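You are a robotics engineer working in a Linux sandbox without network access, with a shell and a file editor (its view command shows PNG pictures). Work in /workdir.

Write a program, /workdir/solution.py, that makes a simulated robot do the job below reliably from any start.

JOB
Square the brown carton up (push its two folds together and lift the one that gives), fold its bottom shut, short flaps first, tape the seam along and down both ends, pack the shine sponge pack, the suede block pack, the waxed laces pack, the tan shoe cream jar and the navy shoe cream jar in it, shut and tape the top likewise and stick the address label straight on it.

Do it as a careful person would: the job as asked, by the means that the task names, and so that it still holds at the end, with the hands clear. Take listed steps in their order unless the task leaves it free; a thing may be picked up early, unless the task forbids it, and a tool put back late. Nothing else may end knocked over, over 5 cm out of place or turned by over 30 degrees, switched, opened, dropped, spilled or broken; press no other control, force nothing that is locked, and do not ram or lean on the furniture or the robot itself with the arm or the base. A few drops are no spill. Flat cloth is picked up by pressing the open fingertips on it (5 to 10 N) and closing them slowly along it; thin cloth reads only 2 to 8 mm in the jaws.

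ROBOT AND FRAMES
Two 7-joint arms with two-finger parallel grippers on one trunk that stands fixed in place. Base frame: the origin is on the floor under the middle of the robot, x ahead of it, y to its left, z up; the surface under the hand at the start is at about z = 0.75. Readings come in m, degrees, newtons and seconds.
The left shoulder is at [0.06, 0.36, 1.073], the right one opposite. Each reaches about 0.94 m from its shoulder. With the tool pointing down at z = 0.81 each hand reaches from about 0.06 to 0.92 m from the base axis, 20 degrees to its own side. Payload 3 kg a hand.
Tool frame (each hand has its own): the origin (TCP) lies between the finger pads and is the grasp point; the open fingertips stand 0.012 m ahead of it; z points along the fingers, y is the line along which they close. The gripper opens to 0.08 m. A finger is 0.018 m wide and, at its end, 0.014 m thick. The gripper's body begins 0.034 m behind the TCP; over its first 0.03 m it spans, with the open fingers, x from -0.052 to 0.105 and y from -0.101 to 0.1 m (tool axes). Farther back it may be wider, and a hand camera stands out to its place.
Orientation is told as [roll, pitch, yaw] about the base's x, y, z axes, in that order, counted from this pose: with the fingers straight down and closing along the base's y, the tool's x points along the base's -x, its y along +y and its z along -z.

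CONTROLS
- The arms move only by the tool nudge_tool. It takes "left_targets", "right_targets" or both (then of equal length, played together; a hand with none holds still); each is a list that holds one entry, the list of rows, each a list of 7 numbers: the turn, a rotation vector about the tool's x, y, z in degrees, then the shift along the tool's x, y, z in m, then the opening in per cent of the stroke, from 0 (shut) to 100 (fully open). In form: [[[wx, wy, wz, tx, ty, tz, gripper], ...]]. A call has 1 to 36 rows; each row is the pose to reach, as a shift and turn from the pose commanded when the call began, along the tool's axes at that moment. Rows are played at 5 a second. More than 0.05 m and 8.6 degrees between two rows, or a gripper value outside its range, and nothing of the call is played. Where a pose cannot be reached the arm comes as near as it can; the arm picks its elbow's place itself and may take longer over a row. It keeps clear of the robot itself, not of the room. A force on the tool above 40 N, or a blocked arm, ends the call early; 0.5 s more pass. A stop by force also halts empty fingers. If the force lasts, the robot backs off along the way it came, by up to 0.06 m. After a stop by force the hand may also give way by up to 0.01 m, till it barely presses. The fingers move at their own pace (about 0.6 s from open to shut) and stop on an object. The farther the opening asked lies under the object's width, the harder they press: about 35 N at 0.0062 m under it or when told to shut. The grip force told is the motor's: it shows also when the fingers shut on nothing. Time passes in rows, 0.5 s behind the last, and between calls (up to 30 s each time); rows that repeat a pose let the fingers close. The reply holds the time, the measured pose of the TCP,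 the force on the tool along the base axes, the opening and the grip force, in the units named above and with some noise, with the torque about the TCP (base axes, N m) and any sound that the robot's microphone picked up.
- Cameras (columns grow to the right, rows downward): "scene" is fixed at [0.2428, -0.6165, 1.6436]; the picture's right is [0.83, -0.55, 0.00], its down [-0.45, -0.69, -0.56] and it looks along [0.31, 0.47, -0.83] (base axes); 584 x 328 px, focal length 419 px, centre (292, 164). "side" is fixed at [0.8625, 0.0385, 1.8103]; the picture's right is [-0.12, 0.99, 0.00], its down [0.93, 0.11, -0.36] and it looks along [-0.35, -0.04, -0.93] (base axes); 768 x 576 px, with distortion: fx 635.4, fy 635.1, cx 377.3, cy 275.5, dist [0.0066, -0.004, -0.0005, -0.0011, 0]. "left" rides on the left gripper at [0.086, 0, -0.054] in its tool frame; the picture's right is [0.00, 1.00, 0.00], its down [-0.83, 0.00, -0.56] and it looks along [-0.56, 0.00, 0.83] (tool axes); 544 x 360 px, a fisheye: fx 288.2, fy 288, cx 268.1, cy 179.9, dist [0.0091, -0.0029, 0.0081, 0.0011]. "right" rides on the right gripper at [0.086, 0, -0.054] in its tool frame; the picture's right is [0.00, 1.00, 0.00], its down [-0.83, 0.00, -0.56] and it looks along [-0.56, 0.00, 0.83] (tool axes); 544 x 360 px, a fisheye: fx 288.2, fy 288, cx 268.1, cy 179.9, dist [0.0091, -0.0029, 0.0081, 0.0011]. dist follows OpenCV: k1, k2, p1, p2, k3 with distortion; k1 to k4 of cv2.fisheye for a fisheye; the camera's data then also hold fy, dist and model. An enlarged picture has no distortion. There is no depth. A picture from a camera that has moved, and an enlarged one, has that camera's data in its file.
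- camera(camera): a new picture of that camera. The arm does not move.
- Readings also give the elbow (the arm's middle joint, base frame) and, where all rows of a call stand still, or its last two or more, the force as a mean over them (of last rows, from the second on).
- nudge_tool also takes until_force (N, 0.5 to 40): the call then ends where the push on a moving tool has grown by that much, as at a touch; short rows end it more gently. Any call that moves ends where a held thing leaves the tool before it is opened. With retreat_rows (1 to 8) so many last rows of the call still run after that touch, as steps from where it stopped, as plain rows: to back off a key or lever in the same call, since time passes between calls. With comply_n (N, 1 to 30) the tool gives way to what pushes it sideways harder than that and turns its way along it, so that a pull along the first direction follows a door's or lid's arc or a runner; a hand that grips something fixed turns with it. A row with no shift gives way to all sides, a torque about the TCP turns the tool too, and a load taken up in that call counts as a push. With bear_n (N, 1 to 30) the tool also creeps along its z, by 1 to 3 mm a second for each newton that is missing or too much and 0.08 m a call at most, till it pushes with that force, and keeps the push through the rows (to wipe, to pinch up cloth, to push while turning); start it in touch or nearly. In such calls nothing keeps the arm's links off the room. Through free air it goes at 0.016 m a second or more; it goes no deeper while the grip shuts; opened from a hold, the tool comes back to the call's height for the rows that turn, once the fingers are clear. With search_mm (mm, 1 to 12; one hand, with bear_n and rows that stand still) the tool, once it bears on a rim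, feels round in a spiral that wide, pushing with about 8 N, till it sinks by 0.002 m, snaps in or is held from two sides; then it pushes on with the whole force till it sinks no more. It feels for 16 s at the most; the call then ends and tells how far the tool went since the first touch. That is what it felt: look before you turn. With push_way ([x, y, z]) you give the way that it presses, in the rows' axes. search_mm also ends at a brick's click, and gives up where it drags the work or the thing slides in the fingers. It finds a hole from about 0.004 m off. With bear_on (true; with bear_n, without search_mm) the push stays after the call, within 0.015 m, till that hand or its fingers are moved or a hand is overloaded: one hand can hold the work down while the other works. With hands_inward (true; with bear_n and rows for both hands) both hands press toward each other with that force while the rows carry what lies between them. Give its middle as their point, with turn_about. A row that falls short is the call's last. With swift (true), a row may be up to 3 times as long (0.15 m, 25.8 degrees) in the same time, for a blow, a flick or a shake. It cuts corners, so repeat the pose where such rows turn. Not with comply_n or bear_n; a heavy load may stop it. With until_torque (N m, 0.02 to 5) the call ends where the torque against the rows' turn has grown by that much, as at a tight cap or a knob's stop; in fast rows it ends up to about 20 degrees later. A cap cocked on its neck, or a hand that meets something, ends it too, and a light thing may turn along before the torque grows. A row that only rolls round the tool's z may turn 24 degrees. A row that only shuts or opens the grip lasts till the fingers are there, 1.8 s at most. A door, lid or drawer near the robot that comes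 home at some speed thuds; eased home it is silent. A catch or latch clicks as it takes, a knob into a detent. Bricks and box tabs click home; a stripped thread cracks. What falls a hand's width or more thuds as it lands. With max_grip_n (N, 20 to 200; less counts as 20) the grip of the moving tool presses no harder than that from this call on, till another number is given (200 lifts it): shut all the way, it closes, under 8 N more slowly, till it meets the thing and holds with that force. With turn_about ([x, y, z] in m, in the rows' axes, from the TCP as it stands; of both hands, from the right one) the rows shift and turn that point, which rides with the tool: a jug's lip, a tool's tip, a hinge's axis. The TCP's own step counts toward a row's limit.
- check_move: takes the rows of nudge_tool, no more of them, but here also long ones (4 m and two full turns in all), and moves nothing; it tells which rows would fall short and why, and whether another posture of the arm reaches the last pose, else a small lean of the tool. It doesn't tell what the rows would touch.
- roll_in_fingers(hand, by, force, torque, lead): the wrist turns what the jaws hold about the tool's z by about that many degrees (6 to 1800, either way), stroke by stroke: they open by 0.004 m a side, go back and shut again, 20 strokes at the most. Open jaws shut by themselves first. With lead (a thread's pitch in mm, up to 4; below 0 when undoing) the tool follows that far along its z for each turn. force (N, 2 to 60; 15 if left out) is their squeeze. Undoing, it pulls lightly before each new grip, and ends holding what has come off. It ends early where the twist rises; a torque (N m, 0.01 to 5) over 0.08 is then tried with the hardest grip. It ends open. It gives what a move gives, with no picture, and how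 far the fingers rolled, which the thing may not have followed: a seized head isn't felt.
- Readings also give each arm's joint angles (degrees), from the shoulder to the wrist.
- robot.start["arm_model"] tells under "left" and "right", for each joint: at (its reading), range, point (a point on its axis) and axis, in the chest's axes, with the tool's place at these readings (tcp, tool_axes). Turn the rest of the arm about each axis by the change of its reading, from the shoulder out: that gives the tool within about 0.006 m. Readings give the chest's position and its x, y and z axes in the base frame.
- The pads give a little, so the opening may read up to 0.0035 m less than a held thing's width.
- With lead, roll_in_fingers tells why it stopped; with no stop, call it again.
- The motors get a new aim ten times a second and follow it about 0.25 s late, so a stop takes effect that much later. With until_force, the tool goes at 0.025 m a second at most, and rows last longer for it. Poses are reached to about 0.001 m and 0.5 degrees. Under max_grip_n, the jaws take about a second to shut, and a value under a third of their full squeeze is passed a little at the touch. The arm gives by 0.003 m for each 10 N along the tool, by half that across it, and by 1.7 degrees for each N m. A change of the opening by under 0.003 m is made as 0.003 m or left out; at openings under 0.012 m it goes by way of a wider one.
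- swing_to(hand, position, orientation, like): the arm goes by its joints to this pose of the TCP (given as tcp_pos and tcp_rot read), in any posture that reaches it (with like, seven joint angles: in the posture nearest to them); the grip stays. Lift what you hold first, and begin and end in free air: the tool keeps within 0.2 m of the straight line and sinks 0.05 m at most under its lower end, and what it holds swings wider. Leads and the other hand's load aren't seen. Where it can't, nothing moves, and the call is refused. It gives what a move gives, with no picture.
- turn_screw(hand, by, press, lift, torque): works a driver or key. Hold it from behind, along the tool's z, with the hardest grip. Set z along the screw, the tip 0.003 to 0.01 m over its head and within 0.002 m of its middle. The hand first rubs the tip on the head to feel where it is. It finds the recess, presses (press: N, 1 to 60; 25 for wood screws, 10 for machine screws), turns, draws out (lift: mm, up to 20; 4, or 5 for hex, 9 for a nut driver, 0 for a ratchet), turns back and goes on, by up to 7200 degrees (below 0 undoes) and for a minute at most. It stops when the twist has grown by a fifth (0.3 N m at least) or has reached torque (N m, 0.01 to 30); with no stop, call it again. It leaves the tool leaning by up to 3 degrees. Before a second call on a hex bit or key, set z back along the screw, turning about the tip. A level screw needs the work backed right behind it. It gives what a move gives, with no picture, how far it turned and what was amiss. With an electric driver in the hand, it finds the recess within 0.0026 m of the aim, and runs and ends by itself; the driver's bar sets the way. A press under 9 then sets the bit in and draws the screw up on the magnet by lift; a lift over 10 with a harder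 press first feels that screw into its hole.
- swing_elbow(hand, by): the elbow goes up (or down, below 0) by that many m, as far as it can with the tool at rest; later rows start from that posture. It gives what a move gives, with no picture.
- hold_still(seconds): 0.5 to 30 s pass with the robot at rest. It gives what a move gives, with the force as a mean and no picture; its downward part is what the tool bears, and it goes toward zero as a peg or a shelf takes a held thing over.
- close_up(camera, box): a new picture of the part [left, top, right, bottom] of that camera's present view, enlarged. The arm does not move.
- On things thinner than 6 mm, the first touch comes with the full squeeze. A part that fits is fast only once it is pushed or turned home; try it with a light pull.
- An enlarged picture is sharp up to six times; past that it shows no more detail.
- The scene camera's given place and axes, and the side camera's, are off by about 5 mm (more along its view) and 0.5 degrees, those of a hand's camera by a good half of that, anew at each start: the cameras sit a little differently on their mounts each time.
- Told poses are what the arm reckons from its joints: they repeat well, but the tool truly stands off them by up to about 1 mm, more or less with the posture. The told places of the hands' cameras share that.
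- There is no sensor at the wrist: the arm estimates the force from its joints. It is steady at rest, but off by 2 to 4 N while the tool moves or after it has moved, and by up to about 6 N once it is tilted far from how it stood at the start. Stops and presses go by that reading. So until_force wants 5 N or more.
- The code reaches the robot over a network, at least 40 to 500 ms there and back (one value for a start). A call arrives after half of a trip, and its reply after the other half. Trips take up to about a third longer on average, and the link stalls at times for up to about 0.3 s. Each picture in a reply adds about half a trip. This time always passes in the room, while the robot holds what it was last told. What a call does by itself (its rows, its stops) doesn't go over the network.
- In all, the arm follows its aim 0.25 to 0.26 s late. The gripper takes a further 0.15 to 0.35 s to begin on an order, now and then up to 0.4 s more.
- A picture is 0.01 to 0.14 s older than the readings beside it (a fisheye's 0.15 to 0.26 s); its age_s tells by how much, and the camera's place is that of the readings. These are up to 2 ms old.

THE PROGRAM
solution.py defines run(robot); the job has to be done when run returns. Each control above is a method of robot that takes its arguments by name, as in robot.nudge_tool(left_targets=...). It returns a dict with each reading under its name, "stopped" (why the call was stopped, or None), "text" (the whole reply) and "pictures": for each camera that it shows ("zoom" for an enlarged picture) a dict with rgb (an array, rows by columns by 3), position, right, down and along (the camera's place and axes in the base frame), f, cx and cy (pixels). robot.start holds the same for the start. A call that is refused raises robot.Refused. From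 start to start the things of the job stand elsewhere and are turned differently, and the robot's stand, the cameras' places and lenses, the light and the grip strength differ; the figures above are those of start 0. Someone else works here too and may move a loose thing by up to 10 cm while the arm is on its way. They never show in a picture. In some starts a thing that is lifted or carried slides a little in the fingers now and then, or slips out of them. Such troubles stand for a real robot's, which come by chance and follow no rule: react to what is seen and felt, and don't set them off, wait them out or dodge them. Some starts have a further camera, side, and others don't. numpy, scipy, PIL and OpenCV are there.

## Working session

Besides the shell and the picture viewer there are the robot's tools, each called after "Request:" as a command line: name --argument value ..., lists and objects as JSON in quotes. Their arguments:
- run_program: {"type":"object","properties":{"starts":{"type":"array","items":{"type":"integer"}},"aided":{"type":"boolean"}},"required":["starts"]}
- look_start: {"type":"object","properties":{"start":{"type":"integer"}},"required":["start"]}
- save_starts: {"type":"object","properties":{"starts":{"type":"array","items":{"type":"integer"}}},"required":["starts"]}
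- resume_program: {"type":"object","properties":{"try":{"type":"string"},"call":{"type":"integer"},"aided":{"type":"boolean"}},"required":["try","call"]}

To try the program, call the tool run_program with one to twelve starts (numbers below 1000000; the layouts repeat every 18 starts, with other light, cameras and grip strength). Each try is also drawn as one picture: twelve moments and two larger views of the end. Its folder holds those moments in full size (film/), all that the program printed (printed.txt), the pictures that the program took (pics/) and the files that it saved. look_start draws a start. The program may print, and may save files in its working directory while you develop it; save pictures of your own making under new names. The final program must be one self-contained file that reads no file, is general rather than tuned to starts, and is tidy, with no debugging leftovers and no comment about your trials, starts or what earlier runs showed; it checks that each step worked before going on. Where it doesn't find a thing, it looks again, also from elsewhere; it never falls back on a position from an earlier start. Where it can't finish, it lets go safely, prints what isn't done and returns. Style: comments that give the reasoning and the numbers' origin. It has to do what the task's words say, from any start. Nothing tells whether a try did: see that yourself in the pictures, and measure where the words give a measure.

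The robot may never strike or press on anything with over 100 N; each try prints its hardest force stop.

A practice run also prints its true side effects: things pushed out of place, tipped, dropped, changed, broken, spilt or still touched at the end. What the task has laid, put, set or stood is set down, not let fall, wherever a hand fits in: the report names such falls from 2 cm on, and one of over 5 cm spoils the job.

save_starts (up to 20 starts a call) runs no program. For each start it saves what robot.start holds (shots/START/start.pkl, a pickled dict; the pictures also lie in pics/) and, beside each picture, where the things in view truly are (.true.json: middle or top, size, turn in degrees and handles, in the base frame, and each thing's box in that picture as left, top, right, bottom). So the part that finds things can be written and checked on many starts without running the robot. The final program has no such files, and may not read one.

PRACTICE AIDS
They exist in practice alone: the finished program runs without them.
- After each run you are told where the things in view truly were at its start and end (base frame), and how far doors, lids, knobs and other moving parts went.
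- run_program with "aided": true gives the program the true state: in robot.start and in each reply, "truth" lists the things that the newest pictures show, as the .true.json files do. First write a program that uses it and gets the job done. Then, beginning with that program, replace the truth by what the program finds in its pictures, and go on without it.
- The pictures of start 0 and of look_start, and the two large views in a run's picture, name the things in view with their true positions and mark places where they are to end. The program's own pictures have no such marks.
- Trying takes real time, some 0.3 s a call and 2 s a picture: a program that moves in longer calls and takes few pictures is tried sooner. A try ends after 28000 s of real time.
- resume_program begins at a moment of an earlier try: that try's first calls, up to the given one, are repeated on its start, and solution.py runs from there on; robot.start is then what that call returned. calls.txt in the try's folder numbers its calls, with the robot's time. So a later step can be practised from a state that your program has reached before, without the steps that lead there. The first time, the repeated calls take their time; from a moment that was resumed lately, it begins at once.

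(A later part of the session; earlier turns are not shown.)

```bash
cd /workdir; sed -n 1,300p src/c_moves.py
```

```text
# ---------------------------------------------------------------------------------------------
# From the flat to a square tube that stands on its head
# ---------------------------------------------------------------------------------------------

def slide_flat(rig, eyes, flat, to):
    """Press the shut fingertips of both hands on the flat and drag it to `to`, square to the robot."""
    lean = 15 * ramp(flat.c[0], 0.62, 0.72)         # far out, the wrists lean back to reach
    low = TABLE + 0.014 + TIP + FINGER_THICK * sind(lean)

    def poses(c, yaw, z):
        w, u = box_axes(yaw)
        return {h: (at(c + w * 0.08 + u * along, z), hand(leaning(-w, lean), SIDE[h] * u), 0)
                for h, along in zip(HANDS, (0.045, -0.17))}

    rig.swing_both(poses(flat.c, flat.yaw, TABLE + 0.2), 50)
    rig.go(**poses(flat.c, flat.yaw, low + 0.05), hold=2)
    eyes.confirm(flat, *HANDS)
    rig.go(**poses(flat.c, flat.yaw, low + 0.001), step=0.015)
    rig.go(left=(), right=(), hold=8, bear_n=8)
    rig.go(**{h: (at(p, rig.p[h][2]), R) for h, (p, R, _) in poses(to, 0, low).items()}, step=0.008, turn=2, bear_n=8)
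    rig.go(**{h: (rig.p[h] + Z * 0.12,) for h in HANDS})


def open_flat(rig, eyes, flat, x_end):
    """The left fingertips stand against the left fold and the right ones push the right fold, which
    gives: it rises on an arc whose radius is the short wall (0.17 m), and they lift it along that."""
    x, y_fold = flat.c[0], flat.c[1] + 0.12
    R = {h: hand(-Z, SIDE[h] * Y) for h in HANDS}

    def poses(skew, x, squeeze, under, shift):
        """squeeze: how far the right tips aim into the fold; under: how far they lie below it;
        shift: how far the carton has come to the right."""
        # The left wall rises toward the left hand, which leans away from it and steps up off the table.
        tip = V(x, y_fold + 0.006 - shift, TABLE + 0.002 + 0.009 * ramp(skew, 50, 62))
        leant = rot(X, -8 * ramp(skew, 48, 58) - 12 * ramp(skew, 62, 74)) @ R['left']
        corner = at(tip, TABLE + CARD)
        if skew > 40:       # then the wall rests on the fingertip or on the gripper's back
            wall = Y * sind(skew) + Z * cosd(skew)
            gap = max((corner + wall * CARD - q) @ wall for q in (tip, tip + leant @ V(-0.043, 0, -0.052)))
            corner -= Y * gap / sind(skew)
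        else:
            corner -= Y * CARD * skew / 40
        fold = corner - Y * (0.24 + 0.17 * cosd(skew) + CARD * sind(skew)) + Z * (0.17 * sind(skew) - CARD * cosd(skew))
        push = fold + Y * (squeeze - under * math.tan(math.radians(max(0, skew - 90)))) - Z * under
        push[2] = max(push[2], TABLE + 0.0095 + (0.002 * (skew - 2) if skew < 6 else 0))
        edge = V(-FINGER_HALF, 0, TIP)
        return {'left': (tip - leant @ edge, leant), 'right': (push - R['right'] @ edge, R['right'])}

    # 0.006 m outside the folds; the right tips stay over the edge of the board beside them.
    beside = {'left': V(x, y_fold + FINGER_HALF + 0.006, TABLE + 0.002 + TIP),
              'right': V(x, y_fold - FLAT_LEN - FINGER_HALF - 0.006, TABLE + 0.0095 + TIP)}
    rig.swing_both({h: (beside[h] + Z * 0.2, R[h]) for h in HANDS}, 55)
    rig.go(**{h: (beside[h] + Z * 0.05, R[h], 60) for h in HANDS}, hold=1)
    eyes.confirm(flat, *HANDS)
    rig.go(**{h: (beside[h],) for h in HANDS}, step=0.015)
    rig.go(right=(beside['right'] + Y * 0.012,), step=0.004)
    # First by friction alone, just so far that the fold stays ajar.
    rig.go(**poses(2, x, 0.0127, 0.002, 0), step=0.002, hold=1)
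    rig.follow([poses(a, x, 0.0127 * (1 - ramp(a, 10, 55)), 0.002, 0) for a in np.r_[2.7:6:0.7, 6:30:1.6, 30:54:2]])
    rig.wait(2)
    rig.follow([poses(a, x, 0, 0.002, 0) for a in np.arange(50, 13, -4)])
    # Then with the tips under the fold, past square, and held there so that the creases set. On the
    # way the tube comes to the right, for the left hand's lean, and out to where it will be picked up.
    rig.go(right=[(beside['right'] + Z * 0.025,), (beside['right'] + Z * 0.002,)], step=0.01)
    rig.follow([poses(a, x + (x_end - x) * ramp(a, 60, 95), 0.01 * ramp(a, 7, 12) * (1 - ramp(a, 12, 55)),
                      0.014 + 0.008 * ramp(a, 70, 90), min(0.11, 0.17 * (1 - cosd(a))) * ramp(a, 30, 45))
                for a in np.r_[8:16:1, 16:40:2, 40:106.1:1.5]])
    rig.wait(6)
    rig.follow([poses(a, x_end, 0, 0.022, 0.11) for a in np.arange(106, 44, -3)])
    rig.go(left=[(rig.p['left'] + Z * 0.02,), (rig.p['left'] + V(0, 0.02, 0.25),)],
           right=[(rig.p['right'] + V(0, -0.01, 0.03),), (rig.p['right'] + V(0, -0.02, 0.15),)])


def stand_up(rig, eyes, tube, to):
    """With level fingers, pinch the upper long flap at the near end, which is the carton's bottom.
    Lift the tube, let it come to hang and stand it under `to`."""
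    skew = tube.rest[0]
    edge = at(tube.c - tube.w * TUBE_LEN / 2 + tube.u * (0.055 - 0.17 * cosd(skew)), TABLE + 0.006 + 0.17 * sind(skew))
    grip = edge + tube.w * 0.027
    level = hand(heading(-15 * ramp(-edge[1], 0.1, 0.22)), -Y)      # near its own shoulder the arm needs a slant
    hanging, R = rot(Y, 90) @ level, rot(Z, tube.yaw) @ level
    rig.park('left')
    rig.swing('right', at(grip + tube.w * 0.08, 1.08), hanging, 40)
    eyes.confirm(tube, 'right')
    rig.go(right=[(grip - tube.w * 0.04 + Z * 0.1, R, 70), (grip - tube.w * 0.052,)])
    rig.go(right=(grip,), step=0.02)
    rig.go(right=(grip, R, 0), hold=3)
    rig.expect('right', CARD, 'the flap')
    try:
        rig.go(right=(grip + Z * 0.1,), step=0.015, hold=2)
        # The hand turns 10 degrees past upright, as the flap bends under the tube's weight.
        rig.go(right=(at(to, TABLE + 0.31), rot(Y, 100) @ level), turn=4, hold=3)
        rig.go(right=(at(to, TABLE + TUBE_LEN - 0.027), hanging), step=0.008, hold=3)
    except Dropped:
        raise
    except Failed:
        rig.set_down('right')
        raise
    rig.go(right=[(None, None, 40)] * 4 + [(rig.p['right'] + Z * 0.12,)], step=0.02)


def flap_grips(c, yaw, skew, z, opening=None):
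    """Both hands upright over the middles of the short flaps."""
    w, u = box_axes(yaw)
    return {h: (at(c, z) + SIDE[h] * u * HALF_U, hand(-Z, u * cosd(skew) - w * sind(skew)), opening) for h in HANDS}


def carry_open(rig, eyes, box, to, to_yaw, square_at=None):
    """Pinch both short flaps and slide the carton to its place. With square_at, a place with room
    around it, shear it there first: from 48 degrees past square, its creases spring back to square."""
    c, yaw, skew, z = box.c, box.yaw, box.rest[0], box.top + 0.058
    rig.swing_both(flap_grips(c, yaw, skew, z + 0.12), 45)
    rig.go(**flap_grips(c, yaw, skew, z + 0.06, 50), hold=1)
    eyes.confirm(box, *HANDS)
    rig.go(**flap_grips(c, yaw, skew, z), step=0.02)
    rig.go(**flap_grips(c, yaw, skew, z, 0), hold=3)
    for h in HANDS:
        rig.expect(h, CARD, 'a short flap')
    lifted = z + 0.002          # takes the weight off, so that it slides without leaning
    if square_at is not None:
        past = 138 if skew < 90 else 90 - 2 * (skew - 90)
        rig.follow([flap_grips(c + (square_at - c) * ramp(k, 0, 0.4), yaw * (1 - k), skew + (past - skew) * k, lifted)
                    for k in np.linspace(0, 1, 22)[1:]])
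        rig.wait(5)
        rig.follow([flap_grips(square_at, 0, a, lifted) for a in np.linspace(past, 90, 11)[1:]])
        c, yaw = square_at, 0
    rig.follow([flap_grips(c + (to - c) * k, yaw + (to_yaw - yaw) * k, 90, lifted) for k in np.linspace(0, 1, 15)]
               + [flap_grips(to, to_yaw, 90, z)])
    rig.follow([flap_grips(to, to_yaw, 90, z, 50)] * 3 + [flap_grips(to, to_yaw, 90, z + 0.1)], step=0.02)


# ---------------------------------------------------------------------------------------------
# Flaps. Both hands work opposite each other, so that the light carton does not slide away.
# ---------------------------------------------------------------------------------------------

def fold_short(rig, eyes, box):
    """The inner finger of each open hand pushes a short flap in and then under level, and holds it
    there till the crease has set so far that it comes back to level only."""
    crease, far_out = box.top - 0.0065, ramp(box.c[0], 0.6, 0.66)
    R = {'left': hand(-Z, box.w), 'right': hand(leaning(-box.w, 16 * far_out), -box.w)}
    # A leaning finger pushes with its corner. Off the flap's middle that would shear the carton,
    # and the flaps, which have 0.002 m of play, would land on the long walls.
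    middle = {'left': box.c, 'right': box.c + box.w * FINGER_HALF * far_out}

    def poses(inset, up):
        """Of that finger's tip from the crease; its back is 0.054 m from the TCP."""
        out = box.u * (HALF_U - inset + 0.054)
        return {h: (at(middle[h] + SIDE[h] * out, crease + up) - R[h][:, 2] * TIP, R[h], 100) for h in HANDS}

    def along(way, **options):
        rig.follow([poses(*point) for point in way], **options)

    rig.swing_both(poses(-0.02, 0.14), 45)
    along([(-0.02, 0.11)], hold=2)
    eyes.confirm(box, *HANDS)
    along([(-0.02, 0.05)], step=0.02)       # any lower, and the gripper's body would land on the flap
    along([(-0.004, 0.05), (0.012, 0.048), (0.026, 0.036), (0.036, 0.018), (0.038, 0.0)], step=0.004)
    along([(0.038, -0.024), (0.036, -0.028), (0.032, -0.031)], step=0.003)
    rig.wait(5)
    along([(0.038, -0.02), (0.038, 0.04)], step=0.008)
    along([(0.0, 0.13)])


def on_long_flap(box, side, angle, out, lean, inside=False):
    """An open hand with its fingertips on the far (+1) or near (-1) flap, `out` from the crease,
    while that is turned in by `angle`."""
    outward = side * box.w
    R = hand(leaning(outward, lean), outward)
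    along = Z * cosd(angle) - outward * sind(angle)
    face = (outward * cosd(angle) + Z * sind(angle)) * (-1 if inside else 1)
    touch = at(box.c + outward * HALF_W, box.top - CARD / 2) + along * out + face * CARD / 2
    lead = R @ V(FINGER_HALF if inside else -FINGER_HALF, 0, TIP)
    if (angle < -lean) != inside:       # the flap's free edge meets the side of the fingers
        return touch + (along + R[:, 2]) * (FLAP - out) - lead, R, 100
    corner = min((R @ V(k * FINGER_HALF, 0, TIP) for k in (-1, 1)), key=lambda v: v @ face)
    return touch - lead + face * ((lead - corner) @ face), R, 100


def fold_long(rig, eyes, box):
    """Push both long flaps level and hold them. They spring back half way, which is enough for taping."""
    start, lean = -15, {'left': 0, 'right': 30}
    splay = max(0, start - box.rest[1] + 3)         # the near flap may hang outward; it then catches up

    def poses(angle, off=0.0, up=0.0):
        found = {}
        for h, a in (('left', angle), ('right', angle - splay * (1 - ramp(angle, start, 45)))):
            # The tips creep toward the crease, and the hands are staggered, so that they pass each other.
            out = 0.064 - 0.004 * ramp(a, -30, 0) - 0.014 * ramp(a, 30, 80)
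            p, R, opening = on_long_flap(box, SIDE[h], a, out, lean[h])
            found[h] = p + Z * up + SIDE[h] * (box.u * 0.035 + box.w * off), R, opening
        return found

    rig.swing_both(poses(start, 0.035, 0.13), 45)
    eyes.confirm(box, *HANDS)
    rig.go(**poses(start, 0.035), step=0.02)
    rig.go(**poses(start), step=0.007)
    rig.follow([poses(angle) for angle in np.linspace(start, 90, 27)])
    rig.wait(4)
    rig.go(**{h: (rig.p[h] + SIDE[h] * box.w * 0.03 + Z * 0.1,) for h in HANDS}, step=0.01)


def splay_near_flap(rig, eyes, box):
    """The gripper's body only gets deep enough into the carton with the near flap bent out of its way.
    The right hand holds the carton by a short flap meanwhile."""
    def pushing(angle, up=0.0):
        p, R, opening = on_long_flap(box, -1, angle, 0.058, 28, inside=True)
        return p + Z * up + box.u * (0.05 + 0.05 * ramp(up, 0.06, 0.13)), R, opening

    grip, R, _ = flap_grips(box.c + box.w * 0.03, box.yaw, 90, box.top + 0.06)['right']
    rig.swing('right', grip + Z * 0.12, R, 45)
    rig.swing('left', *pushing(0, 0.13)[:2], 60)
    rig.go(right=(grip + Z * 0.06, R, 50), hold=1)
    eyes.confirm(box, 'right')
    rig.go(right=(grip,), step=0.02)
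    rig.go(right=(grip, R, 0), hold=3)
    rig.expect('right', CARD, 'a short flap')
    rig.go(left=[pushing(10, 0.06), pushing(10)], step=0.02)
    rig.go(left=[pushing(angle) for angle in range(5, -86, -5)])
    rig.wait(3)
    rig.go(left=[pushing(-60), pushing(-35), pushing(-25, 0.06), pushing(-60, 0.17)], step=0.02)
    rig.go(right=[(grip, R, 50)] * 3 + [(grip + Z * 0.12,)], step=0.02)


# ---------------------------------------------------------------------------------------------
# The shut carton is too wide for the jaws, so it is clamped between the fingertips of both hands
# ---------------------------------------------------------------------------------------------

def carry_shut(rig, eyes, box, to):
    """Slide it to `to` and turn it square to the robot."""
    def poses(c, yaw, gap, up):
        u = box_axes(yaw)[1]
        out = HALF_U + CARD / 2 + FINGER_HALF + gap
        return {h: (at(c + SIDE[h] * u * out, box.top + up), hand(-Z, SIDE[h] * u), 100) for h in HANDS}

    c, yaw, clamp = box.c, box.yaw, -0.002          # about 7 N
    rig.swing_both(poses(c, yaw, 0.015, 0.13), 50)
    eyes.confirm(box, *HANDS)
    rig.follow([poses(c, yaw, 0.015, 0.05), poses(c, yaw, 0.015, -0.022)], step=0.02)
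    rig.go(**poses(c, yaw, clamp, -0.022), step=0.004, hold=1)
    rig.follow([poses(c + (to - c) * k, yaw * (1 - k), clamp, -0.018) for k in np.linspace(0, 1, 20)]
               + [poses(to, 0, clamp, -0.022)])
    rig.follow([poses(to, 0, 0.02, -0.022), poses(to, 0, 0.03, 0.12)], step=0.015)


def turn_over(rig, eyes, box):
    """Clamp the end walls, lift the carton and roll both wrists half a turn about its long axis."""
    def poses(roll, tilt, z, gap):
        """tilt: of the fingers from level; z: where they touch."""
        found = {}
        for h in HANDS:
            camera, inward = rot(box.u, roll) @ -Z, -SIDE[h] * box.u
            R = hand(inward * cosd(tilt) + camera * sind(tilt), camera)
            touch = at(box.c, z) - inward * (HALF_U + CARD / 2 + gap + FINGER_HALF * abs(sind(tilt)))
            found[h] = touch - R[:, 2] * TIP, R, 100
        return found

    # 0.09 m from the taped face is near its middle of mass. At `high` its corners (0.13 m out) clear
    # the table and the wrists clear the things beside it; lower down the wrists have to stay raised.
    before, after, high = box.top - 0.09, TABLE + 0.09, 0.96
    clamp = -0.007          # about 11 N, so that it does not pivot on the fingertips
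    stages = np.linspace(0, 1, 8)[1:]
    rig.swing_both(poses(0, 47, before + 0.16, 0.03), 40)
    eyes.confirm(box, *HANDS)
    rig.follow([poses(0, 47, before + 0.03, 0.02), poses(0, 47, before, 0.012)], step=0.02)
    rig.go(**poses(0, 47, before, clamp), step=0.004, hold=1)
    try:
        rig.go(**poses(0, 47, before + 0.04, clamp), step=0.01)
        rig.follow([poses(0, 47 - 37 * k, before + 0.04 + (high - before - 0.04) * k, clamp) for k in stages])
        rig.follow([poses(roll, 10 * cosd(roll), high, clamp) for roll in range(6, 181, 6)])
        rig.follow([poses(180, -10 - 16 * k, high + (after + 0.02 - high) * k, clamp) for k in stages])
        rig.go(**poses(180, -26, after, clamp), step=0.004, hold=1)
    except Failed:
        rig.set_down(*HANDS)
        raise
    rig.follow([poses(180, -26, after + 0.002, 0.012), poses(180, -26, after + 0.06, 0.03),
                poses(180, -60, after + 0.2, 0.08)], step=0.02)


# ---------------------------------------------------------------------------------------------
# The tape gun
# ---------------------------------------------------------------------------------------------

HANDLE, ROLLER = 0.022, 0.014           # the handle's width and the roller's radius
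# The handle is held 0.042 m ahead of its middle, as near to the heavy roll as the hand gets, with
# the fingers slanting by 27 degrees so that the camera clears the roll. In the axes of the gun as it
# lies (ahead, left, up), these are the TCP from the roller's middle and the tool's axes.
GUN_GRIP, GUN_HAND = V(-0.191, 0.031, 0), hand(X * sind(27) - Z * cosd(27), X)


def shift_gun(rig, eyes, gun, by):
    """Slide the gun to its left, held lightly by the top of its handle with an upright hand."""
    grip, R = at(gun.c + gun.w * 0.042, 0.809), hand(-Z, -gun.w)
    rig.swing('right', grip + Z * 0.2, R, 50)
    rig.go(right=(grip + Z * 0.08, R, 55), hold=1)
    eyes.confirm(gun, 'right')
    rig.reach('right', grip)
    rig.go(right=(grip, R, 0), hold=3)
    rig.expect('right', HANDLE, 'the tape gun')
```

```bash
cd /workdir; sed -n 300,600p src/c_moves.py
```

```text
    rig.expect('right', HANDLE, 'the tape gun')
    rig.go(right=(grip + gun.u * by,), step=0.007)
    rig.go(right=[(None, None, 45)] * 3 + [(grip + gun.u * by + Z * 0.2,)])


def gun_grip(c, yaw):
    """The tool's pose at the handle of a gun that lies at c."""
    return at(c + heading(yaw) * 0.042, 0.791), rot(Z, yaw) @ GUN_HAND


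def take_gun(rig, eyes, gun):
    p, R = gun_grip(gun.c, gun.yaw)
    rig.swing('right', p + Z * 0.2, R, 76)      # elbow out: the posture from which all of the seam is reached
    rig.go(right=(p + Z * 0.07, R, 45), hold=1)
    gun = eyes.confirm(gun, 'right')
    rig.reach('right', *gun_grip(gun.c, gun.yaw))
    rig.go(right=(None, None, 0), hold=4)
    rig.expect('right', HANDLE, 'the tape gun')


def gun_slip(view, then, p, R):
    """How far the gun has slid along its handle and tipped about the jaws between two pictures. The
    first was taken with the tool at p, R; the camera rides with the tool, so the second is fitted
    as if it were taken from there too."""
    lying = R @ GUN_HAND.T

    def shape(slide, tip):
        return [p + (solid - V(0.042 - slide, 0, 0.791)) @ (lying @ rot(Y, tip)).T for solid in gun_reds(0, 0, 0)]

    views = then, View(dict(then.picture, rgb=view.picture['rgb']), then.lens, then.hiding)
    before, after = (Finder([v], 'red', shape).refine((0, 0), (0.005, 4)) for v in views)
    return after - before


def gun_pose(box, slip, along, up, lean):
    """The tool's pose for the roller's middle over the seam, allowing for the gun's slip in the jaws.
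    The gun points down and travels toward +u, with its handle leaning that way by `lean`."""
    ahead, side = leaning(box.u, lean), np.cross(Z, box.u)
    axes = np.column_stack([ahead, np.cross(side, ahead), side])
    return at(box.c + box.u * along, box.top + up) + axes @ (GUN_GRIP - X * slip[0]), axes @ rot(Y, -slip[1]) @ GUN_HAND


def run_tape(rig, eyes, box, slip):
    """Roll the tape on: up the right end wall, along the seam and down the left end wall. The left
    hand holds the flaps down ahead of the roller. Round the edges the roller goes free, because the
    jaws are too weak to push it over them; the tape is drawn tight over them all the same."""
    end, tail = HALF_U + CARD / 2, 0.06
    roller = partial(gun_pose, box, slip)

    def pressed(along, up, lean, newtons=8, wall=False):
        """The roller pressed on a point of the lid or the right wall, with a drag of a quarter of that.
        The arm gives 0.0003 m per N, and the gun 0.0013 more across the line from the jaws to the roller."""
        normal, travel = (-box.u, Z) if wall else (Z, box.u)
        force = newtons * (normal - 0.25 * travel)
        p, R = roller(along + ROLLER * normal @ box.u, up + ROLLER * normal[2], lean)
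        soft = unit(np.cross(box.w, at(box.c + box.u * along, box.top + up) - p))
        return p - 0.0003 * force - 0.0013 * soft * (soft @ force), R

    # The open left hand comes down astride the seam, one finger on each flap.
    hold, R = at(box.c + box.u * 0.07, box.top), hand(leaning(box.u, 25), box.u)
    rig.swing('left', hold + Z * 0.18 + box.u * 0.03, R, 45)
    rig.go(left=(hold + Z * 0.09, R, 100), hold=1)
    eyes.confirm(box, 'left')
    rig.go(left=(hold + Z * 0.022,), step=0.008)
    rig.go(left=(hold + Z * 0.008,), step=0.002, hold=2)
    # The elbow is kept level throughout; left alone it would drift till a joint runs out.
    rig.elbow('right', 88)
    rig.go(right=roller(-end - ROLLER - 0.015, -tail, 5), step=0.02)
    # The tape needs about 4 N to catch. A weak grip gives way at the wall, so more is asked there.
    rig.go(right=pressed(-end, -tail, 5, 11, wall=True), step=0.004, hold=2)
    rig.go(right=[pressed(-end, -0.02, 5, 13, wall=True), pressed(-end, -0.003, 5, 10, wall=True)], step=0.004)
    over = [roller(along - end, up, 5) for along, up in ((-0.005, 0.008), (-0.001, 0.02), (0.01, 0.02))]
    rig.go(right=over + [pressed(0.01 - end, 0, 5)], step=0.004)
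    rig.elbow('right', 86)
    rig.go(right=pressed(-0.03, 0, 5), step=0.005)
    rig.elbow('right', 86)
    # The tape holds the flaps now. The left hand makes way, and holds the carton by its far edge.
    rig.go(left=(hold + Z * 0.06 + box.u * 0.01,), step=0.015)
    hold, R = at(box.c + box.w * 0.074, box.top), hand(leaning(box.w, 25), box.w)
    rig.go(left=[(hold + Z * 0.08 + box.u * 0.06 + box.w * 0.03, R), (hold + Z * 0.03,)])
    rig.go(left=(hold + Z * 0.008,), step=0.004, hold=2)
    # The handle leans ever more, as the roll has to clear the lid while the roller is down the wall.
    rig.go(right=[pressed(along, 0, 5 + 35 * ramp(along, -0.03, end))
                  for along in np.linspace(-0.025, end - 0.003, 30)])
    rig.go(right=[roller(end + 0.013, 0.013, 44), roller(end + 0.021, 0.002, 50),
                  roller(end + 0.021, -0.014, 54)], step=0.005, turn=3)
    rig.go(right=roller(end + ROLLER - 0.011, -0.013, 54), step=0.003, hold=1)
    rig.go(right=roller(end + ROLLER - 0.011, -0.056, 54), step=0.004, hold=1)
    rig.go(right=[roller(end + ROLLER + 0.02, -0.056, 54), roller(end + ROLLER + 0.02, 0.04, 40)], step=0.02)
    rig.go(left=[(hold + Z * 0.04 + box.w * 0.02,), (hold + V(0, 0.12, 0.07),)])
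    rig.park('left')
    rig.go(right=roller(-0.03, 0.06, 5))
    rig.elbow('right', 86)


def tape(rig, eyes, gun, box, home):
    """Fetch the gun, tape the seam and lay the gun down at `home`, also if the taping fails."""
    def lay_back():
        p, R = gun_grip(*home)
        rig.go(right=[ready, (at(p, 1.08), R)])
        rig.elbow('right', 70)
        rig.go(right=(p + Z * 0.04,))
        rig.go(right=(p + Z * 0.001,), step=0.005, hold=1, until_force=10)
        rig.go(right=[(None, None, 45)] * 3 + [(p + Z * 0.2,)])

    take_gun(rig, eyes, gun)
    taken, at_rest = (rig.p['right'], rig.R['right']), eyes.view('right')
    ready = gun_pose(box, (0, 0), -HALF_U - 0.06, 0.03, -10)
    try:
        rig.go(right=(taken[0] + Z * 0.04,), step=0.01)
        rig.go(right=[(at(taken[0], 1.08),), ready], hold=1)
        rig.expect('right', HANDLE, 'the tape gun')
        slip = gun_slip(eyes.view('right'), at_rest, *taken)
        if abs(slip[0]) > 0.015 or abs(slip[1]) > 10:       # more would take the wrist out of its range
            raise Failed('the tape gun has slipped in the jaws')
        run_tape(rig, eyes, box, slip)
    except Dropped:
        raise
    except Failed:
        rig.rise('left')
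        rig.park('left')
        rig.go(right=(rig.p['right'] + Z * 0.1,), step=0.02)
        lay_back()
        raise
    lay_back()


# ---------------------------------------------------------------------------------------------
# The goods and the label
# ---------------------------------------------------------------------------------------------

CARRY_Z = 1.02          # the TCP's height with a good that passes over the flaps
SPARE = 0.014           # how much wider than a good the jaws open; it is seen to within 0.003 m


class Hold(NamedTuple):
    """How a good sits in the jaws. Its place is (its middle, the way the camera points, its foot's height)."""
    kind: Kind
    shift: float        # of the fingers from its middle, toward the camera
    depth: float        # of the fingertips under its top

    def pose(self, c, camera_yaw, foot):
        """The hand is placed, and for a jar leant, so that its back clears the carton's wall."""
        lean, ahead = (7, 0.003) if self.kind.jar else (0, 0.005)
        toward = heading(camera_yaw)
        p = at(c + toward * (ahead + self.shift), foot + self.kind.size[2] + TIP - self.depth)
        return p, hand(leaning(toward, lean), toward)

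    def on_end(self):
        return self.kind.size[2] > self.kind.size[0]

    def check(self, rig):
        rig.expect('left', self.kind.size[1], self.kind.name)


def holds(thing):
    """The ways to hold a good, best first: by the middle, 0.016 m down a pack or 0.01 m down a lid;
    then those for a tight spot. The fingertips stay over the board, also if the good lies beside it."""
    kind = thing.kind
    usual = min(0.01 if kind.most else 0.016, thing.rest[0] + kind.size[2] - BOARD_TOP - 0.003)
    end = kind.size[0] / 2 - 0.011
    shifts = [0] if kind.jar else [0, end / 2, -end / 2, end, -end]
    return [Hold(kind, shift, depth) for shift in shifts for depth in (usual, min(usual, 0.008))]


def take_good(rig, eyes, thing, hold, camera_yaw):
    """Returns the place where it was taken."""
    p, R = hold.pose(thing.c, camera_yaw, thing.rest[0])
    rig.park('right')
    rig.swing('left', at(p, CARRY_Z), R, 50)
    rig.go(left=(p + Z * 0.06, R, (hold.kind.size[1] + SPARE) / PER_CENT), hold=1)
    now = eyes.confirm(thing, 'left')
    place = now.c, camera_yaw + now.yaw - thing.yaw, thing.rest[0]
    rig.reach('left', *hold.pose(*place))
    rig.go(left=(None, None, 0), hold=5, max_grip_n=20)
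    hold.check(rig)
    return place


def carry_good(rig, hold, start, end):
    """Up, and over to above another place. The turn has a stop half way, to keep to the wrist's range."""
    way = [hold.pose(*[a + (b - a) * k for a, b in zip(start, end)]) for k in (0, 0.5, 1)]
    if rig.p['left'][2] < CARRY_Z - 0.05:
        rig.go(left=(rig.p['left'] + Z * 0.05,), step=0.015)
    rig.go(left=[(at(p, CARRY_Z), R) for p, R in way])
    hold.check(rig)


def lower_good(rig, hold, place, clear, aside=0 * Z):
    """Come down fast till the foot is at `clear`, then by touch, and let go. Up to the last 0.01 m
    the hand keeps `aside` of the place."""
    p, R = hold.pose(*place)
    rig.go(left=(p + aside + Z * (clear - place[2]), R), step=0.02)
    rig.go(left=[(p + aside + Z * 0.011,), (p + Z * 0.003,), (p,)], step=0.004, hold=1, until_force=10)
    hold.check(rig)
    rig.go(left=(None, None, (hold.kind.size[1] + SPARE) / PER_CENT), hold=3)
    if hold.on_end():           # one finger tips it onto its face
        rig.go(left=[(None, None, 100)] * 3 + [(rig.p['left'] + R[:, 1] * 0.06,)], step=0.008)
    rig.go(left=(rig.p['left'] + Z * 0.05,), step=0.015)
    rig.go(left=(at(rig.p['left'], CARRY_Z), None, 100), hold=1, max_grip_n=200)


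def pack(rig, eyes, thing, hold, camera_yaw, box, across, foot):
    """Set a good down in the carton, `across` from its middle and with its foot at that height. The
    gripper's body nearly fills the carton: it enters with its jaws along the carton, and with its
    camera toward the wall that the good is farther from."""
    start = take_good(rig, eyes, thing, hold, camera_yaw)
    place = box.c + box.w * across, box.yaw + 180 * (across > 0), foot
    aside = -box.w * 0.006          # clear of the far wall, or of the packs' pile
    entry = place[0] + aside, *place[1:]
    carry_good(rig, hold, start, entry)
    try:
        length, width, height = hold.kind.size
        held = slab(*entry[0][:2], box.yaw, (length + 0.02, width + 0.012), CARRY_Z + 0.01, height + 0.02)
        eyes.confirm(box, 'left', held=[held])
        lower_good(rig, hold, place, FLOOR + 0.08, aside)       # over all that can be in there yet
    except Dropped:
        raise
    except Failed:          # back to where it stood
        carry_good(rig, hold, entry, start)
        lower_good(rig, hold, start, start[2] + 0.03)
        raise


def label_hand(ahead, pitch):
    """One pad over the other, on a plane that slopes down along `ahead` by `pitch`."""
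    return hand(ahead * cosd(pitch) - Z * sind(pitch), np.cross(ahead, Z))


def take_label(rig, eyes, label):
    """The label's near end sticks out of the feeder. Pinch 0.018 m of it and peel it off upward."""
    def pinch():
        R = label_hand(label.w, 40)         # any flatter, and the gripper's body would touch the board
        return at(label.c - label.w * (LABEL_SIZE[0] / 2 - 0.018), LABEL_Z) - R[:, 2] * TIP, R

    over = pinch()[0] + label.w * 0.05 + Z * 0.17, label_hand(label.w, 52)
    rig.swing('right', *over, 70)
    label = eyes.confirm(label, 'right')
    p, R = pinch()
    rig.go(right=[(p - label.w * 0.03 + Z * 0.05, R, 35), (p - label.w * 0.025,)])
    rig.go(right=(p,), step=0.01)
    p = p + Z * 0.013                       # the lower finger bends the end up into the jaws' slope
    rig.go(right=(p, R, 18), step=0.004)
    rig.go(right=(p, R, 0), hold=4)
    rig.go(right=(p + Z * 0.06,), step=0.005)
    rig.go(right=(over[0] + Z * 0.013, over[1]), step=0.02, hold=1)
    if Finder([eyes.view('right')], 'white', label.kind.shape).quality(label.pose) > 0.3:
        raise Failed('the label is still on the feeder')


def lay_label(rig, eyes, box, middle):
    """The label hangs from the jaws. Let its free end catch on the lid, draw the rest down after it
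    along the carton, which keeps it straight, and slip the lower finger out from under it."""
    ahead = -box.u

    def pose(back, up, pitch):
        """Of the fingertips from where the free end is to lie."""
        R = label_hand(ahead, pitch)
        return at(middle + ahead * (0.06 - back), box.top + up) - R[:, 2] * TIP, R

    rig.swing('right', *pose(0.065, 0.2, 45), 55)
    p, R = pose(0.065, 0.1, 40)
    rig.go(right=(p, R), step=0.025, turn=5, hold=1)
    eyes.confirm(box, 'right', held=[block(p + R[:, 2] * 0.06 - Z * 0.01, R[:, 0] * 0.045, R[:, 2] * 0.06, Z * 0.02)])
    # The hand draws back and steepens as it sinks, so that the label curls onto the lid without a fold.
    way = (0.068, 0.072, 40), (0.078, 0.05, 44), (0.086, 0.032, 54), (0.09, 0.02, 64)
    rig.go(right=[pose(*point) for point in way], step=0.004)
    rig.go(right=(None, None, 20), hold=4)
    rig.go(right=(rig.p['right'] - ahead * 0.025 + Z * 0.004,), step=0.004)
    rig.go(right=(rig.p['right'] + Z * 0.06,), step=0.01)


def press_label(rig, label, box):
    """Press it on in the middle and at both ends; 0.003 m of overtravel give about 12 N."""
    R = hand(-Z, -box.u)
    rig.swing('right', at(label.c, box.top + 0.15), R, 50)
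    for along in (0, 0.038, -0.038):
        p = at(label.c + box.u * along, box.top + TIP)
        rig.go(right=(p + Z * 0.012, R, 25), step=0.03)
        rig.go(right=(p - Z * 0.003,), step=0.004, hold=3)
        rig.go(right=(p + Z * 0.012,), step=0.01)
    rig.go(right=(p + Z * 0.12,))
```

```bash
cd /workdir; cat src/d_job.py
```

```text
# ---------------------------------------------------------------------------------------------
# The job
# ---------------------------------------------------------------------------------------------

WORK_YAW = 50       # turned so, the seam runs where the right arm can lead the gun all along it
# Four viewpoints round the board on each side, as (ahead of the flat, out from it, azimuth, angle, distance).
SURVEY = ((0.0, 0.33, -130, 22, 0.42), (0.03, 0.36, 180, 30, 0.34),
          (-0.02, 0.3, 180, 2, 0.42), (0.04, 0.26, 90, 28, 0.4))


class Job:
    """The steps, each with its check. self.box is the carton as last seen; its `rest` holds its
    skew and, once it stands, the angles of the near, far, right and left flap."""

    def __init__(self, robot):
        self.rig = Rig(robot)
        self.eyes = Eyes(self.rig)
        self.faults = (Failed, robot.Refused)
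        self.felt = []          # (a good's place, the spot) where a fingertip has met something

    def steps(self):
        return [('find the things', self.survey),
                ('open the flat carton', self.open_carton),
                ('stand it up', self.stand_carton),
                ('square it', self.square_carton),
                ('fold its bottom shut', self.shut),
                ('tape its bottom', self.tape_seam),
                ('turn it over', self.turn_carton),
                ('pack the goods', self.pack_goods),
                ('fold its top shut', self.shut),
                ('tape its top', self.tape_seam),
                ('stick the label on', self.stick_label)]

    def let_go(self):
        self.rig.release()
        for h in HANDS:
            self.rig.rise(h)

    def achieve(self, done, act, look, tries=4):
        """Act and look again till it is done. A thing that was moved meanwhile is just sought anew."""
        why = 'it did not take'
        for _ in range(tries):
            if done():
                return
            try:
                act()
            except Moved as moved:
                why = moved
                for h in HANDS:
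                    self.rig.rise(h)
            except self.faults as fault:
                why = fault
                self.let_go()
            look()
        if not done():
            raise Failed(why)

    def see_box(self, kind=None, c=None, yaw=None, rest=None):
        """Look for the carton, both as it should be now and as it was."""
        was = self.box
        should = np.r_[(was.c if c is None else c)[:2], was.yaw if yaw is None else yaw,
                       was.rest if rest is None else rest]
        guesses = [(kind or was.kind, should)]
        if kind or c is not None or was.kind is LYING:
            guesses.append((was.kind, was.pose))
        self.box = self.eyes.find(*guesses)

    def box_at(self, c, yaw):
        return norm(self.box.c - c) < 0.02 and abs(self.box.yaw - yaw) < 6

    # The places -----------------------------------------------------------------------------

    def survey(self):
        rig, eyes = self.rig, self.eyes
        for h in HANDS[::-1]:
            rig.park(h)
        # The flat lies somewhere in front of the robot, with a board on each side of it.
        flat = eyes.find((LYING, V(0.62, 0.04, 0, 2)), reach=0.25)
        self.order_board, self.goods = self.survey_board('left', flat, GOODS)
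        tool_board, (self.gun, self.label) = self.survey_board('right', flat, (GUN, LABEL_FED))
        self.plan({'left': self.order_board, 'right': tool_board})
        self.box = eyes.find((LYING, flat.pose))

    def survey_board(self, h, flat, kinds):
        """Look at one board from all round, calibrate that hand's camera on it and find what lies on it."""
        eyes, lens, kind, s = self.eyes, self.eyes.lenses[h], BOARDS[h], SIDE[h]
        middle = at(flat.c - flat.u * 0.085, TABLE)
        views = [eyes.look(middle + X * ahead, [(h, s * out, s * azimuth, down, far)])[0]
                 for ahead, out, azimuth, down, far in SURVEY]
        guess = V(middle[0], middle[1] + s * 0.36, 0, 1)
        hiding = [feeder(fit(LABEL_FED, views, guess[:3], 0.22))] if LABEL_FED in kinds else []
        board = fit(kind, [view.anew(hiding) for view in views], guess, 0.15)
        lens.match([view.picture for view in views + flat.finder.views if view.lens is lens],
                   board.c[0] - kind.size[0] / 2 - 0.03)
        lens.calibrate(0)
        board = fit(kind, [view.anew(hiding) for view in views], board.pose, 0) or eyes.find((kind, guess))
        # A board that seems too large tells how much nearer the camera is than it is said to be.
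        far = np.mean([norm(view.origin - at(board.c, BOARD_TOP)) for view in board.finder.views])
        lens.calibrate(np.clip((board.rest[0] - 1) * far, -0.01, 0.01))
        views, guess = [view.anew() for view in views], np.r_[board.pose[:3], BOARD_TOP]
        guesses = [(thing, guess[:len(thing.steps)]) for thing in kinds]
        things = [fit(thing, views, pose, 0.13) or eyes.find((thing, pose)) for thing, pose in guesses]
        self.rig.park(h)
        return board, things

    def plan(self, boards):
        """The carton has the lane between the boards, which is little wider than the flat."""
        def edge(h, x):
            board = boards[h]
            point = board.c - SIDE[h] * board.u * board.kind.size[1] / 2
            return point[1] + (x - point[0]) * board.w[1] / board.w[0]

        near = {h: boards[h].c[0] - boards[h].kind.size[0] / 2 for h in HANDS}
        # The flat is opened so near that the right hand's body (0.1 m) stays short of the tape roll.
        x = near['right'] + 0.046
        left, right = edge('left', x), max(edge('right', x + dx) for dx in (-0.035, 0.135))
        # The left fingertips need 0.034 m of table beside the fold; the right ones can stay over the board.
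        self.flat_place = V(x, right + max(0.003, (left - right - FLAT_LEN - 0.034) / 2) + FLAT_LEN - 0.12, 0)
        # Standing, it stays on the table (whose edge is some 0.045 m short of the boards) but near
        # enough for the wrists, and between the tape roll and the goods.
        x = max(0.58, min(near.values()) + 0.075)
        self.lane = V(x, (left + right) / 2, 0)
        # At the gun the gripper's body (0.101 m to each side) must miss the feeder and the corner of
        # the turned carton (0.148 m). Apart from that, the farther right the easier for the right arm.
        self.gun_home = self.gun.c + self.gun.u * max(0, self.crowding()), self.gun.yaw
        self.work_place = V(x, max(-0.045, gun_grip(*self.gun_home)[0][1] + 0.256), 0)
        # Turning over and packing need room for the left hand's body on the side of the goods.
        self.fill_place = V(x, min(left - 0.21, self.lane[1] + 0.02), 0)
        self.spare_place = V(x, right + HALF_U + 0.012, 0)

    def crowding(self):
        """How much too near the gun lies to the feeder, which reaches 0.06 m from the label."""
        return 0.168 - (self.gun.c - self.label.c) @ self.label.u

    # The carton -----------------------------------------------------------------------------

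    def open_carton(self):
        def placed():
            return norm(self.box.c - self.flat_place) < 0.012 and abs(self.box.yaw) < 2.5

        def act():
            if self.box.rest[0] < 12:
                self.achieve(placed, lambda: slide_flat(self.rig, self.eyes, self.box, self.flat_place),
                             lambda: self.see_box(c=self.flat_place, yaw=0))
            open_flat(self.rig, self.eyes, self.box, x_end())

        def x_end():
            """The level hand that stands it up needs room between the tube and its own shoulder."""
            return max(self.flat_place[0], 0.6 + 0.055 * ramp(-self.lane[1], 0, 0.12))

        # It springs back to about 45 degrees, and has then come 0.12 m to the right.
        self.achieve(lambda: self.box.rest[0] > 32, act,
                     lambda: self.see_box(c=V(x_end(), self.flat_place[1] - 0.12), rest=[45]))

    def stand_carton(self):
        # The pinch is 0.065 m from the middle of the hanging tube.
        self.achieve(lambda: self.box.kind is UPTURNED,
                     lambda: stand_up(self.rig, self.eyes, self.box, self.lane + X * 0.065),
                     lambda: self.see_box(UPTURNED, self.lane, 0, (55, 0, 0, 0, 0)))

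    def place_open(self, c, yaw):
        """Bring the open carton to a place, and square it on the way if it is not."""
        def square():
            return abs(self.box.rest[0] - 90) < 5

        self.achieve(lambda: square() and self.box_at(c, yaw),
                     lambda: carry_open(self.rig, self.eyes, self.box, c, yaw, None if square() else self.lane),
                     lambda: self.see_box(c=c, yaw=yaw, rest=np.r_[90, self.box.rest[1:]]))

    def square_carton(self):
        # A near flap that has been bent out is weaker than the far one: the carton then gives way
        # toward it by 0.009 m as the two are folded.
        self.place_open(self.work_place + heading(WORK_YAW) * 0.009 * (self.box.rest[1] < -30), WORK_YAW)

    def shut(self):
        """A short flap that stands a little above level does not show, but it jams the long ones.
        So as long as those are up, each try begins with the short flaps."""
        def act():
            if max(self.box.rest[1:3]) < 25:
                fold_short(self.rig, self.eyes, self.box)
                self.see_box(rest=np.r_[self.box.rest[:3], 88, 88])
            if min(self.box.rest[3:]) < 40:
                raise Failed('a short flap is not down')
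            fold_long(self.rig, self.eyes, self.box)

        self.square_carton()
        self.achieve(lambda: min(self.box.rest[1:3]) > 38, act, lambda: self.see_box(rest=(90, 52, 52, 88, 88)))

    def see_gun(self):
        self.rig.park('left')
        self.gun = self.eyes.find((GUN, self.gun.pose))
        self.label = fit(LABEL_FED, self.gun.finder.views, self.label.pose, 0.13) or self.label

    def tape_seam(self):
        rig, eyes = self.rig, self.eyes

        def act():
            self.see_gun()
            self.achieve(lambda: self.crowding() < 0.004,
                         lambda: shift_gun(rig, eyes, self.gun, self.crowding()), self.see_gun)
            tape(rig, eyes, self.gun, self.box, self.gun_home)

        def look():
            """The usual views show the seam and the left end; the right end needs one more."""
            nonlocal taped
            self.see_box(rest=(90, 90, 90, 90, 90))
            box = self.box
            end = eyes.look(at(box.c - box.u * 0.1, box.top - 0.02), [('right', 0, box.yaw - 115, 48, 0.27)])
            taped = min(box.rest[1:3]) > 70 and tape_shows(box, box.finder.views + end, (-1, 1))

        taped = False
        self.achieve(lambda: taped, act, look)

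    def turn_carton(self):
        def look():
            """Both ways up it has much the same outline, so the tape on top tells."""
            shut = self.box.rest
            self.see_box(UPRIGHT, rest=(90, 0, 0, 0, 0))
            views, pose = self.box.finder.views, self.box.pose
            self.box = fit(UPTURNED, views, np.r_[pose[:3], shut], 0)
            if not tape_shows(self.box, views, ()):
                self.box = fit(UPRIGHT, views, np.r_[pose[:4], 0, 0, 0, 0], 0)

        def act():
            self.achieve(lambda: self.box_at(self.fill_place, 0),
                         lambda: carry_shut(self.rig, self.eyes, self.box, self.fill_place),
                         lambda: self.see_box(c=self.fill_place, yaw=0))
            turn_over(self.rig, self.eyes, self.box)

        self.achieve(lambda: self.box.kind is UPRIGHT, act, look)

    # The goods and the label ----------------------------------------------------------------

    def pack_goods(self):
        rig, eyes = self.rig, self.eyes
        self.achieve(lambda: self.box.rest[1] < -30, lambda: splay_near_flap(rig, eyes, self.box),
                     lambda: self.see_box(rest=(90, -45, 0, 0, 0)))
        # The hand only fits over the carton's middle line, so the goods make two piles there: the
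        # packs, largest first, by the far wall and the jars by the near one. Both end under the lid.
        piles = {0.032: FLOOR, -0.047: FLOOR}
        while self.goods:
            across = -0.047 if self.goods[0].kind.jar else 0.032
            piles[across] += self.pack_next(across, piles[across])
            self.goods.pop(0)
        self.see_box()

    def see_good(self, astray):
        """The next good. One that is astray may lie anywhere between its board and the carton."""
        thing, board = self.goods[0], self.order_board
        kinds = fallen(thing.kind) if astray else [thing.kind]
        guess = np.r_[(thing.c + self.box.c + Y * HALF_U)[:2] / 2, 0, (TABLE + BOARD_TOP) / 2] if astray else thing.pose
        self.rig.park('right')
        thing = self.eyes.find(*[(kind, guess) for kind in kinds], reach=0.24 if astray else 0.13)
        on_board = np.all(abs(V(board.w, board.u) @ (thing.c - board.c)) < V(*board.kind.size) / 2)
        guess = np.r_[thing.pose[:3], BOARD_TOP if on_board else TABLE]
        return max((fit(kind, thing.finder.views, guess, 0.015) for kind in kinds), key=lambda seen: seen.quality)

    def grasp(self, thing):
        """The hold on a good and the way that the camera is to point; None if the carton is in the way.
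        Only -45 to 275 degrees let the wrist turn to the carton. Room for the fingers comes first."""
        def room(grasp, solids):
            hold, yaw = grasp
            return min(0.003, clearance(*hold.pose(thing.c, yaw, thing.rest[0]), hold.kind.size[1] + SPARE, solids))

        yaws = np.arange(-45, 275, 22.5) if thing.kind.most else thing.yaw + np.arange(-360, 541, 180)
        ways = holds(thing)
        yaws = [yaw for yaw in sorted(yaws, key=lambda yaw: abs(yaw - 110))
                if -45 <= yaw <= 275 and reaches('left', *ways[0].pose(thing.c, yaw, thing.rest[0]), 50)]
        grasps = [grasp for grasp in itertools.product(ways, yaws) if room(grasp, self.box.solids()) == 0.003]
        others = [solid for other in self.goods[1:] for solid in other.solids()]
        others += [spot for c, spot in self.felt if norm(c - thing.c) < 0.006]
        return max(grasps, key=lambda grasp: round(room(grasp, others), 4), default=None)

    def put_back(self, thing):
        """Bring a good back to its own place on the board, where the hand can take it as it should."""
        own = self.goods[0]
        grasps = self.grasp(thing), self.grasp(own)
        if None in grasps:
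            raise Failed(f'the hand cannot get at {thing.kind.name}')
        hold, yaw = grasps[0][0], grasps[1][1]
        place = own.c, yaw, BOARD_TOP
        if hold.on_end():       # so that it tips over into that place
            place = own.c + heading(yaw) * hold.kind.size[2] / 2, yaw - 90, BOARD_TOP
        carry_good(self.rig, hold, take_good(self.rig, self.eyes, thing, *grasps[0]), place)
        lower_good(self.rig, hold, place, BOARD_TOP + 0.03)

    def pack_next(self, across, foot):
        """Returns by how much the pile is sure to have grown; a good that slips may also fall in."""
        rig, eyes, kind = self.rig, self.eyes, self.goods[0].kind
        packed, astray, grown = False, False, 0

        def act():
            nonlocal packed, grown
            thing = self.see_good(astray)
            if self.grasp(thing) is None:
                self.place_open(self.spare_place, 0)
                thing = self.see_good(True)
            grasp = self.grasp(thing)
            try:
                if grasp is None or grasp[0].shift or grasp[0].on_end() or self.box_at(self.spare_place, 0):
                    self.put_back(thing)
                elif self.box_at(self.fill_place, 0):
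                    # Over the near pile, the gripper's back meets the carton's rim 0.017 m above the floor.
                    pack(rig, eyes, thing, *grasp, self.box, across, max(foot, FLOOR + 0.017 * (across < 0)))
                    packed, grown = lies_in(self.box, kind, eyes.view('left')), thing.kind.size[2]
            except Blocked:         # by a thing that was not seen, so the next grasp has to be another
                spots = fingertips(rig.pos('left'), rig.axes('left'), rig.width('left'))
                self.felt += [(thing.c, spot) for spot in spots]
                raise
            if not self.box_at(self.fill_place, 0):
                self.place_open(self.fill_place, 0)

        def look():
            nonlocal packed, astray
            if not packed:
                self.see_box()
                rig.park('right')
                above = eyes.look(at(self.box.c, FLOOR), [('left', 0, 180, 4, 0.38)])[0]
                packed, astray = lies_in(self.box, kind, above), True

        self.achieve(lambda: packed, act, look, tries=7)
        return grown

    def stick_label(self):
        rig, eyes = self.rig, self.eyes
        stage = 'fed'

        def act():
            nonlocal stage
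            rig.park('left')
            if stage == 'fed':
                self.label = eyes.find((LABEL_FED, self.label.pose))
                take_label(rig, eyes, self.label)
                stage = 'held'
            # In the middle of the near flap, as the leaflet shows it.
            lay_label(rig, eyes, self.box, self.box.c - self.box.w * 0.04)
            stage = 'laid'

        self.achieve(lambda: stage == 'laid', act, self.see_box)
        box = self.box
        guess = np.r_[(box.c - box.w * 0.04)[:2], box.yaw + 90]
        label = fit(LABEL_LAID, box.finder.views, guess, 0.06) or eyes.find((LABEL_LAID, guess))
        rig.park('left')
        press_label(rig, label, box)
        self.see_box()
        label = fit(LABEL_LAID, self.box.finder.views, label.pose, 0.03)
        if not label or abs(wrap(label.yaw - self.box.yaw, 90)) > 5:
            raise Failed('the label does not lie straight on the lid')


def run(robot):
    job = Job(robot)
    steps = job.steps()
    try:
        while steps:
            steps[0][1]()
            steps.pop(0)
    except Exception as why:        # whatever it is, the hands still have to let go and clear off
        print(f'Stopped, as {why}. Not done: {", ".join(what for what, _ in steps)}.')
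    try:
        if steps:
            job.let_go()
        for h in HANDS:
            job.rig.park(h)
    except job.faults as why:
        print(f'The hands are not parked, as {why}.')
```

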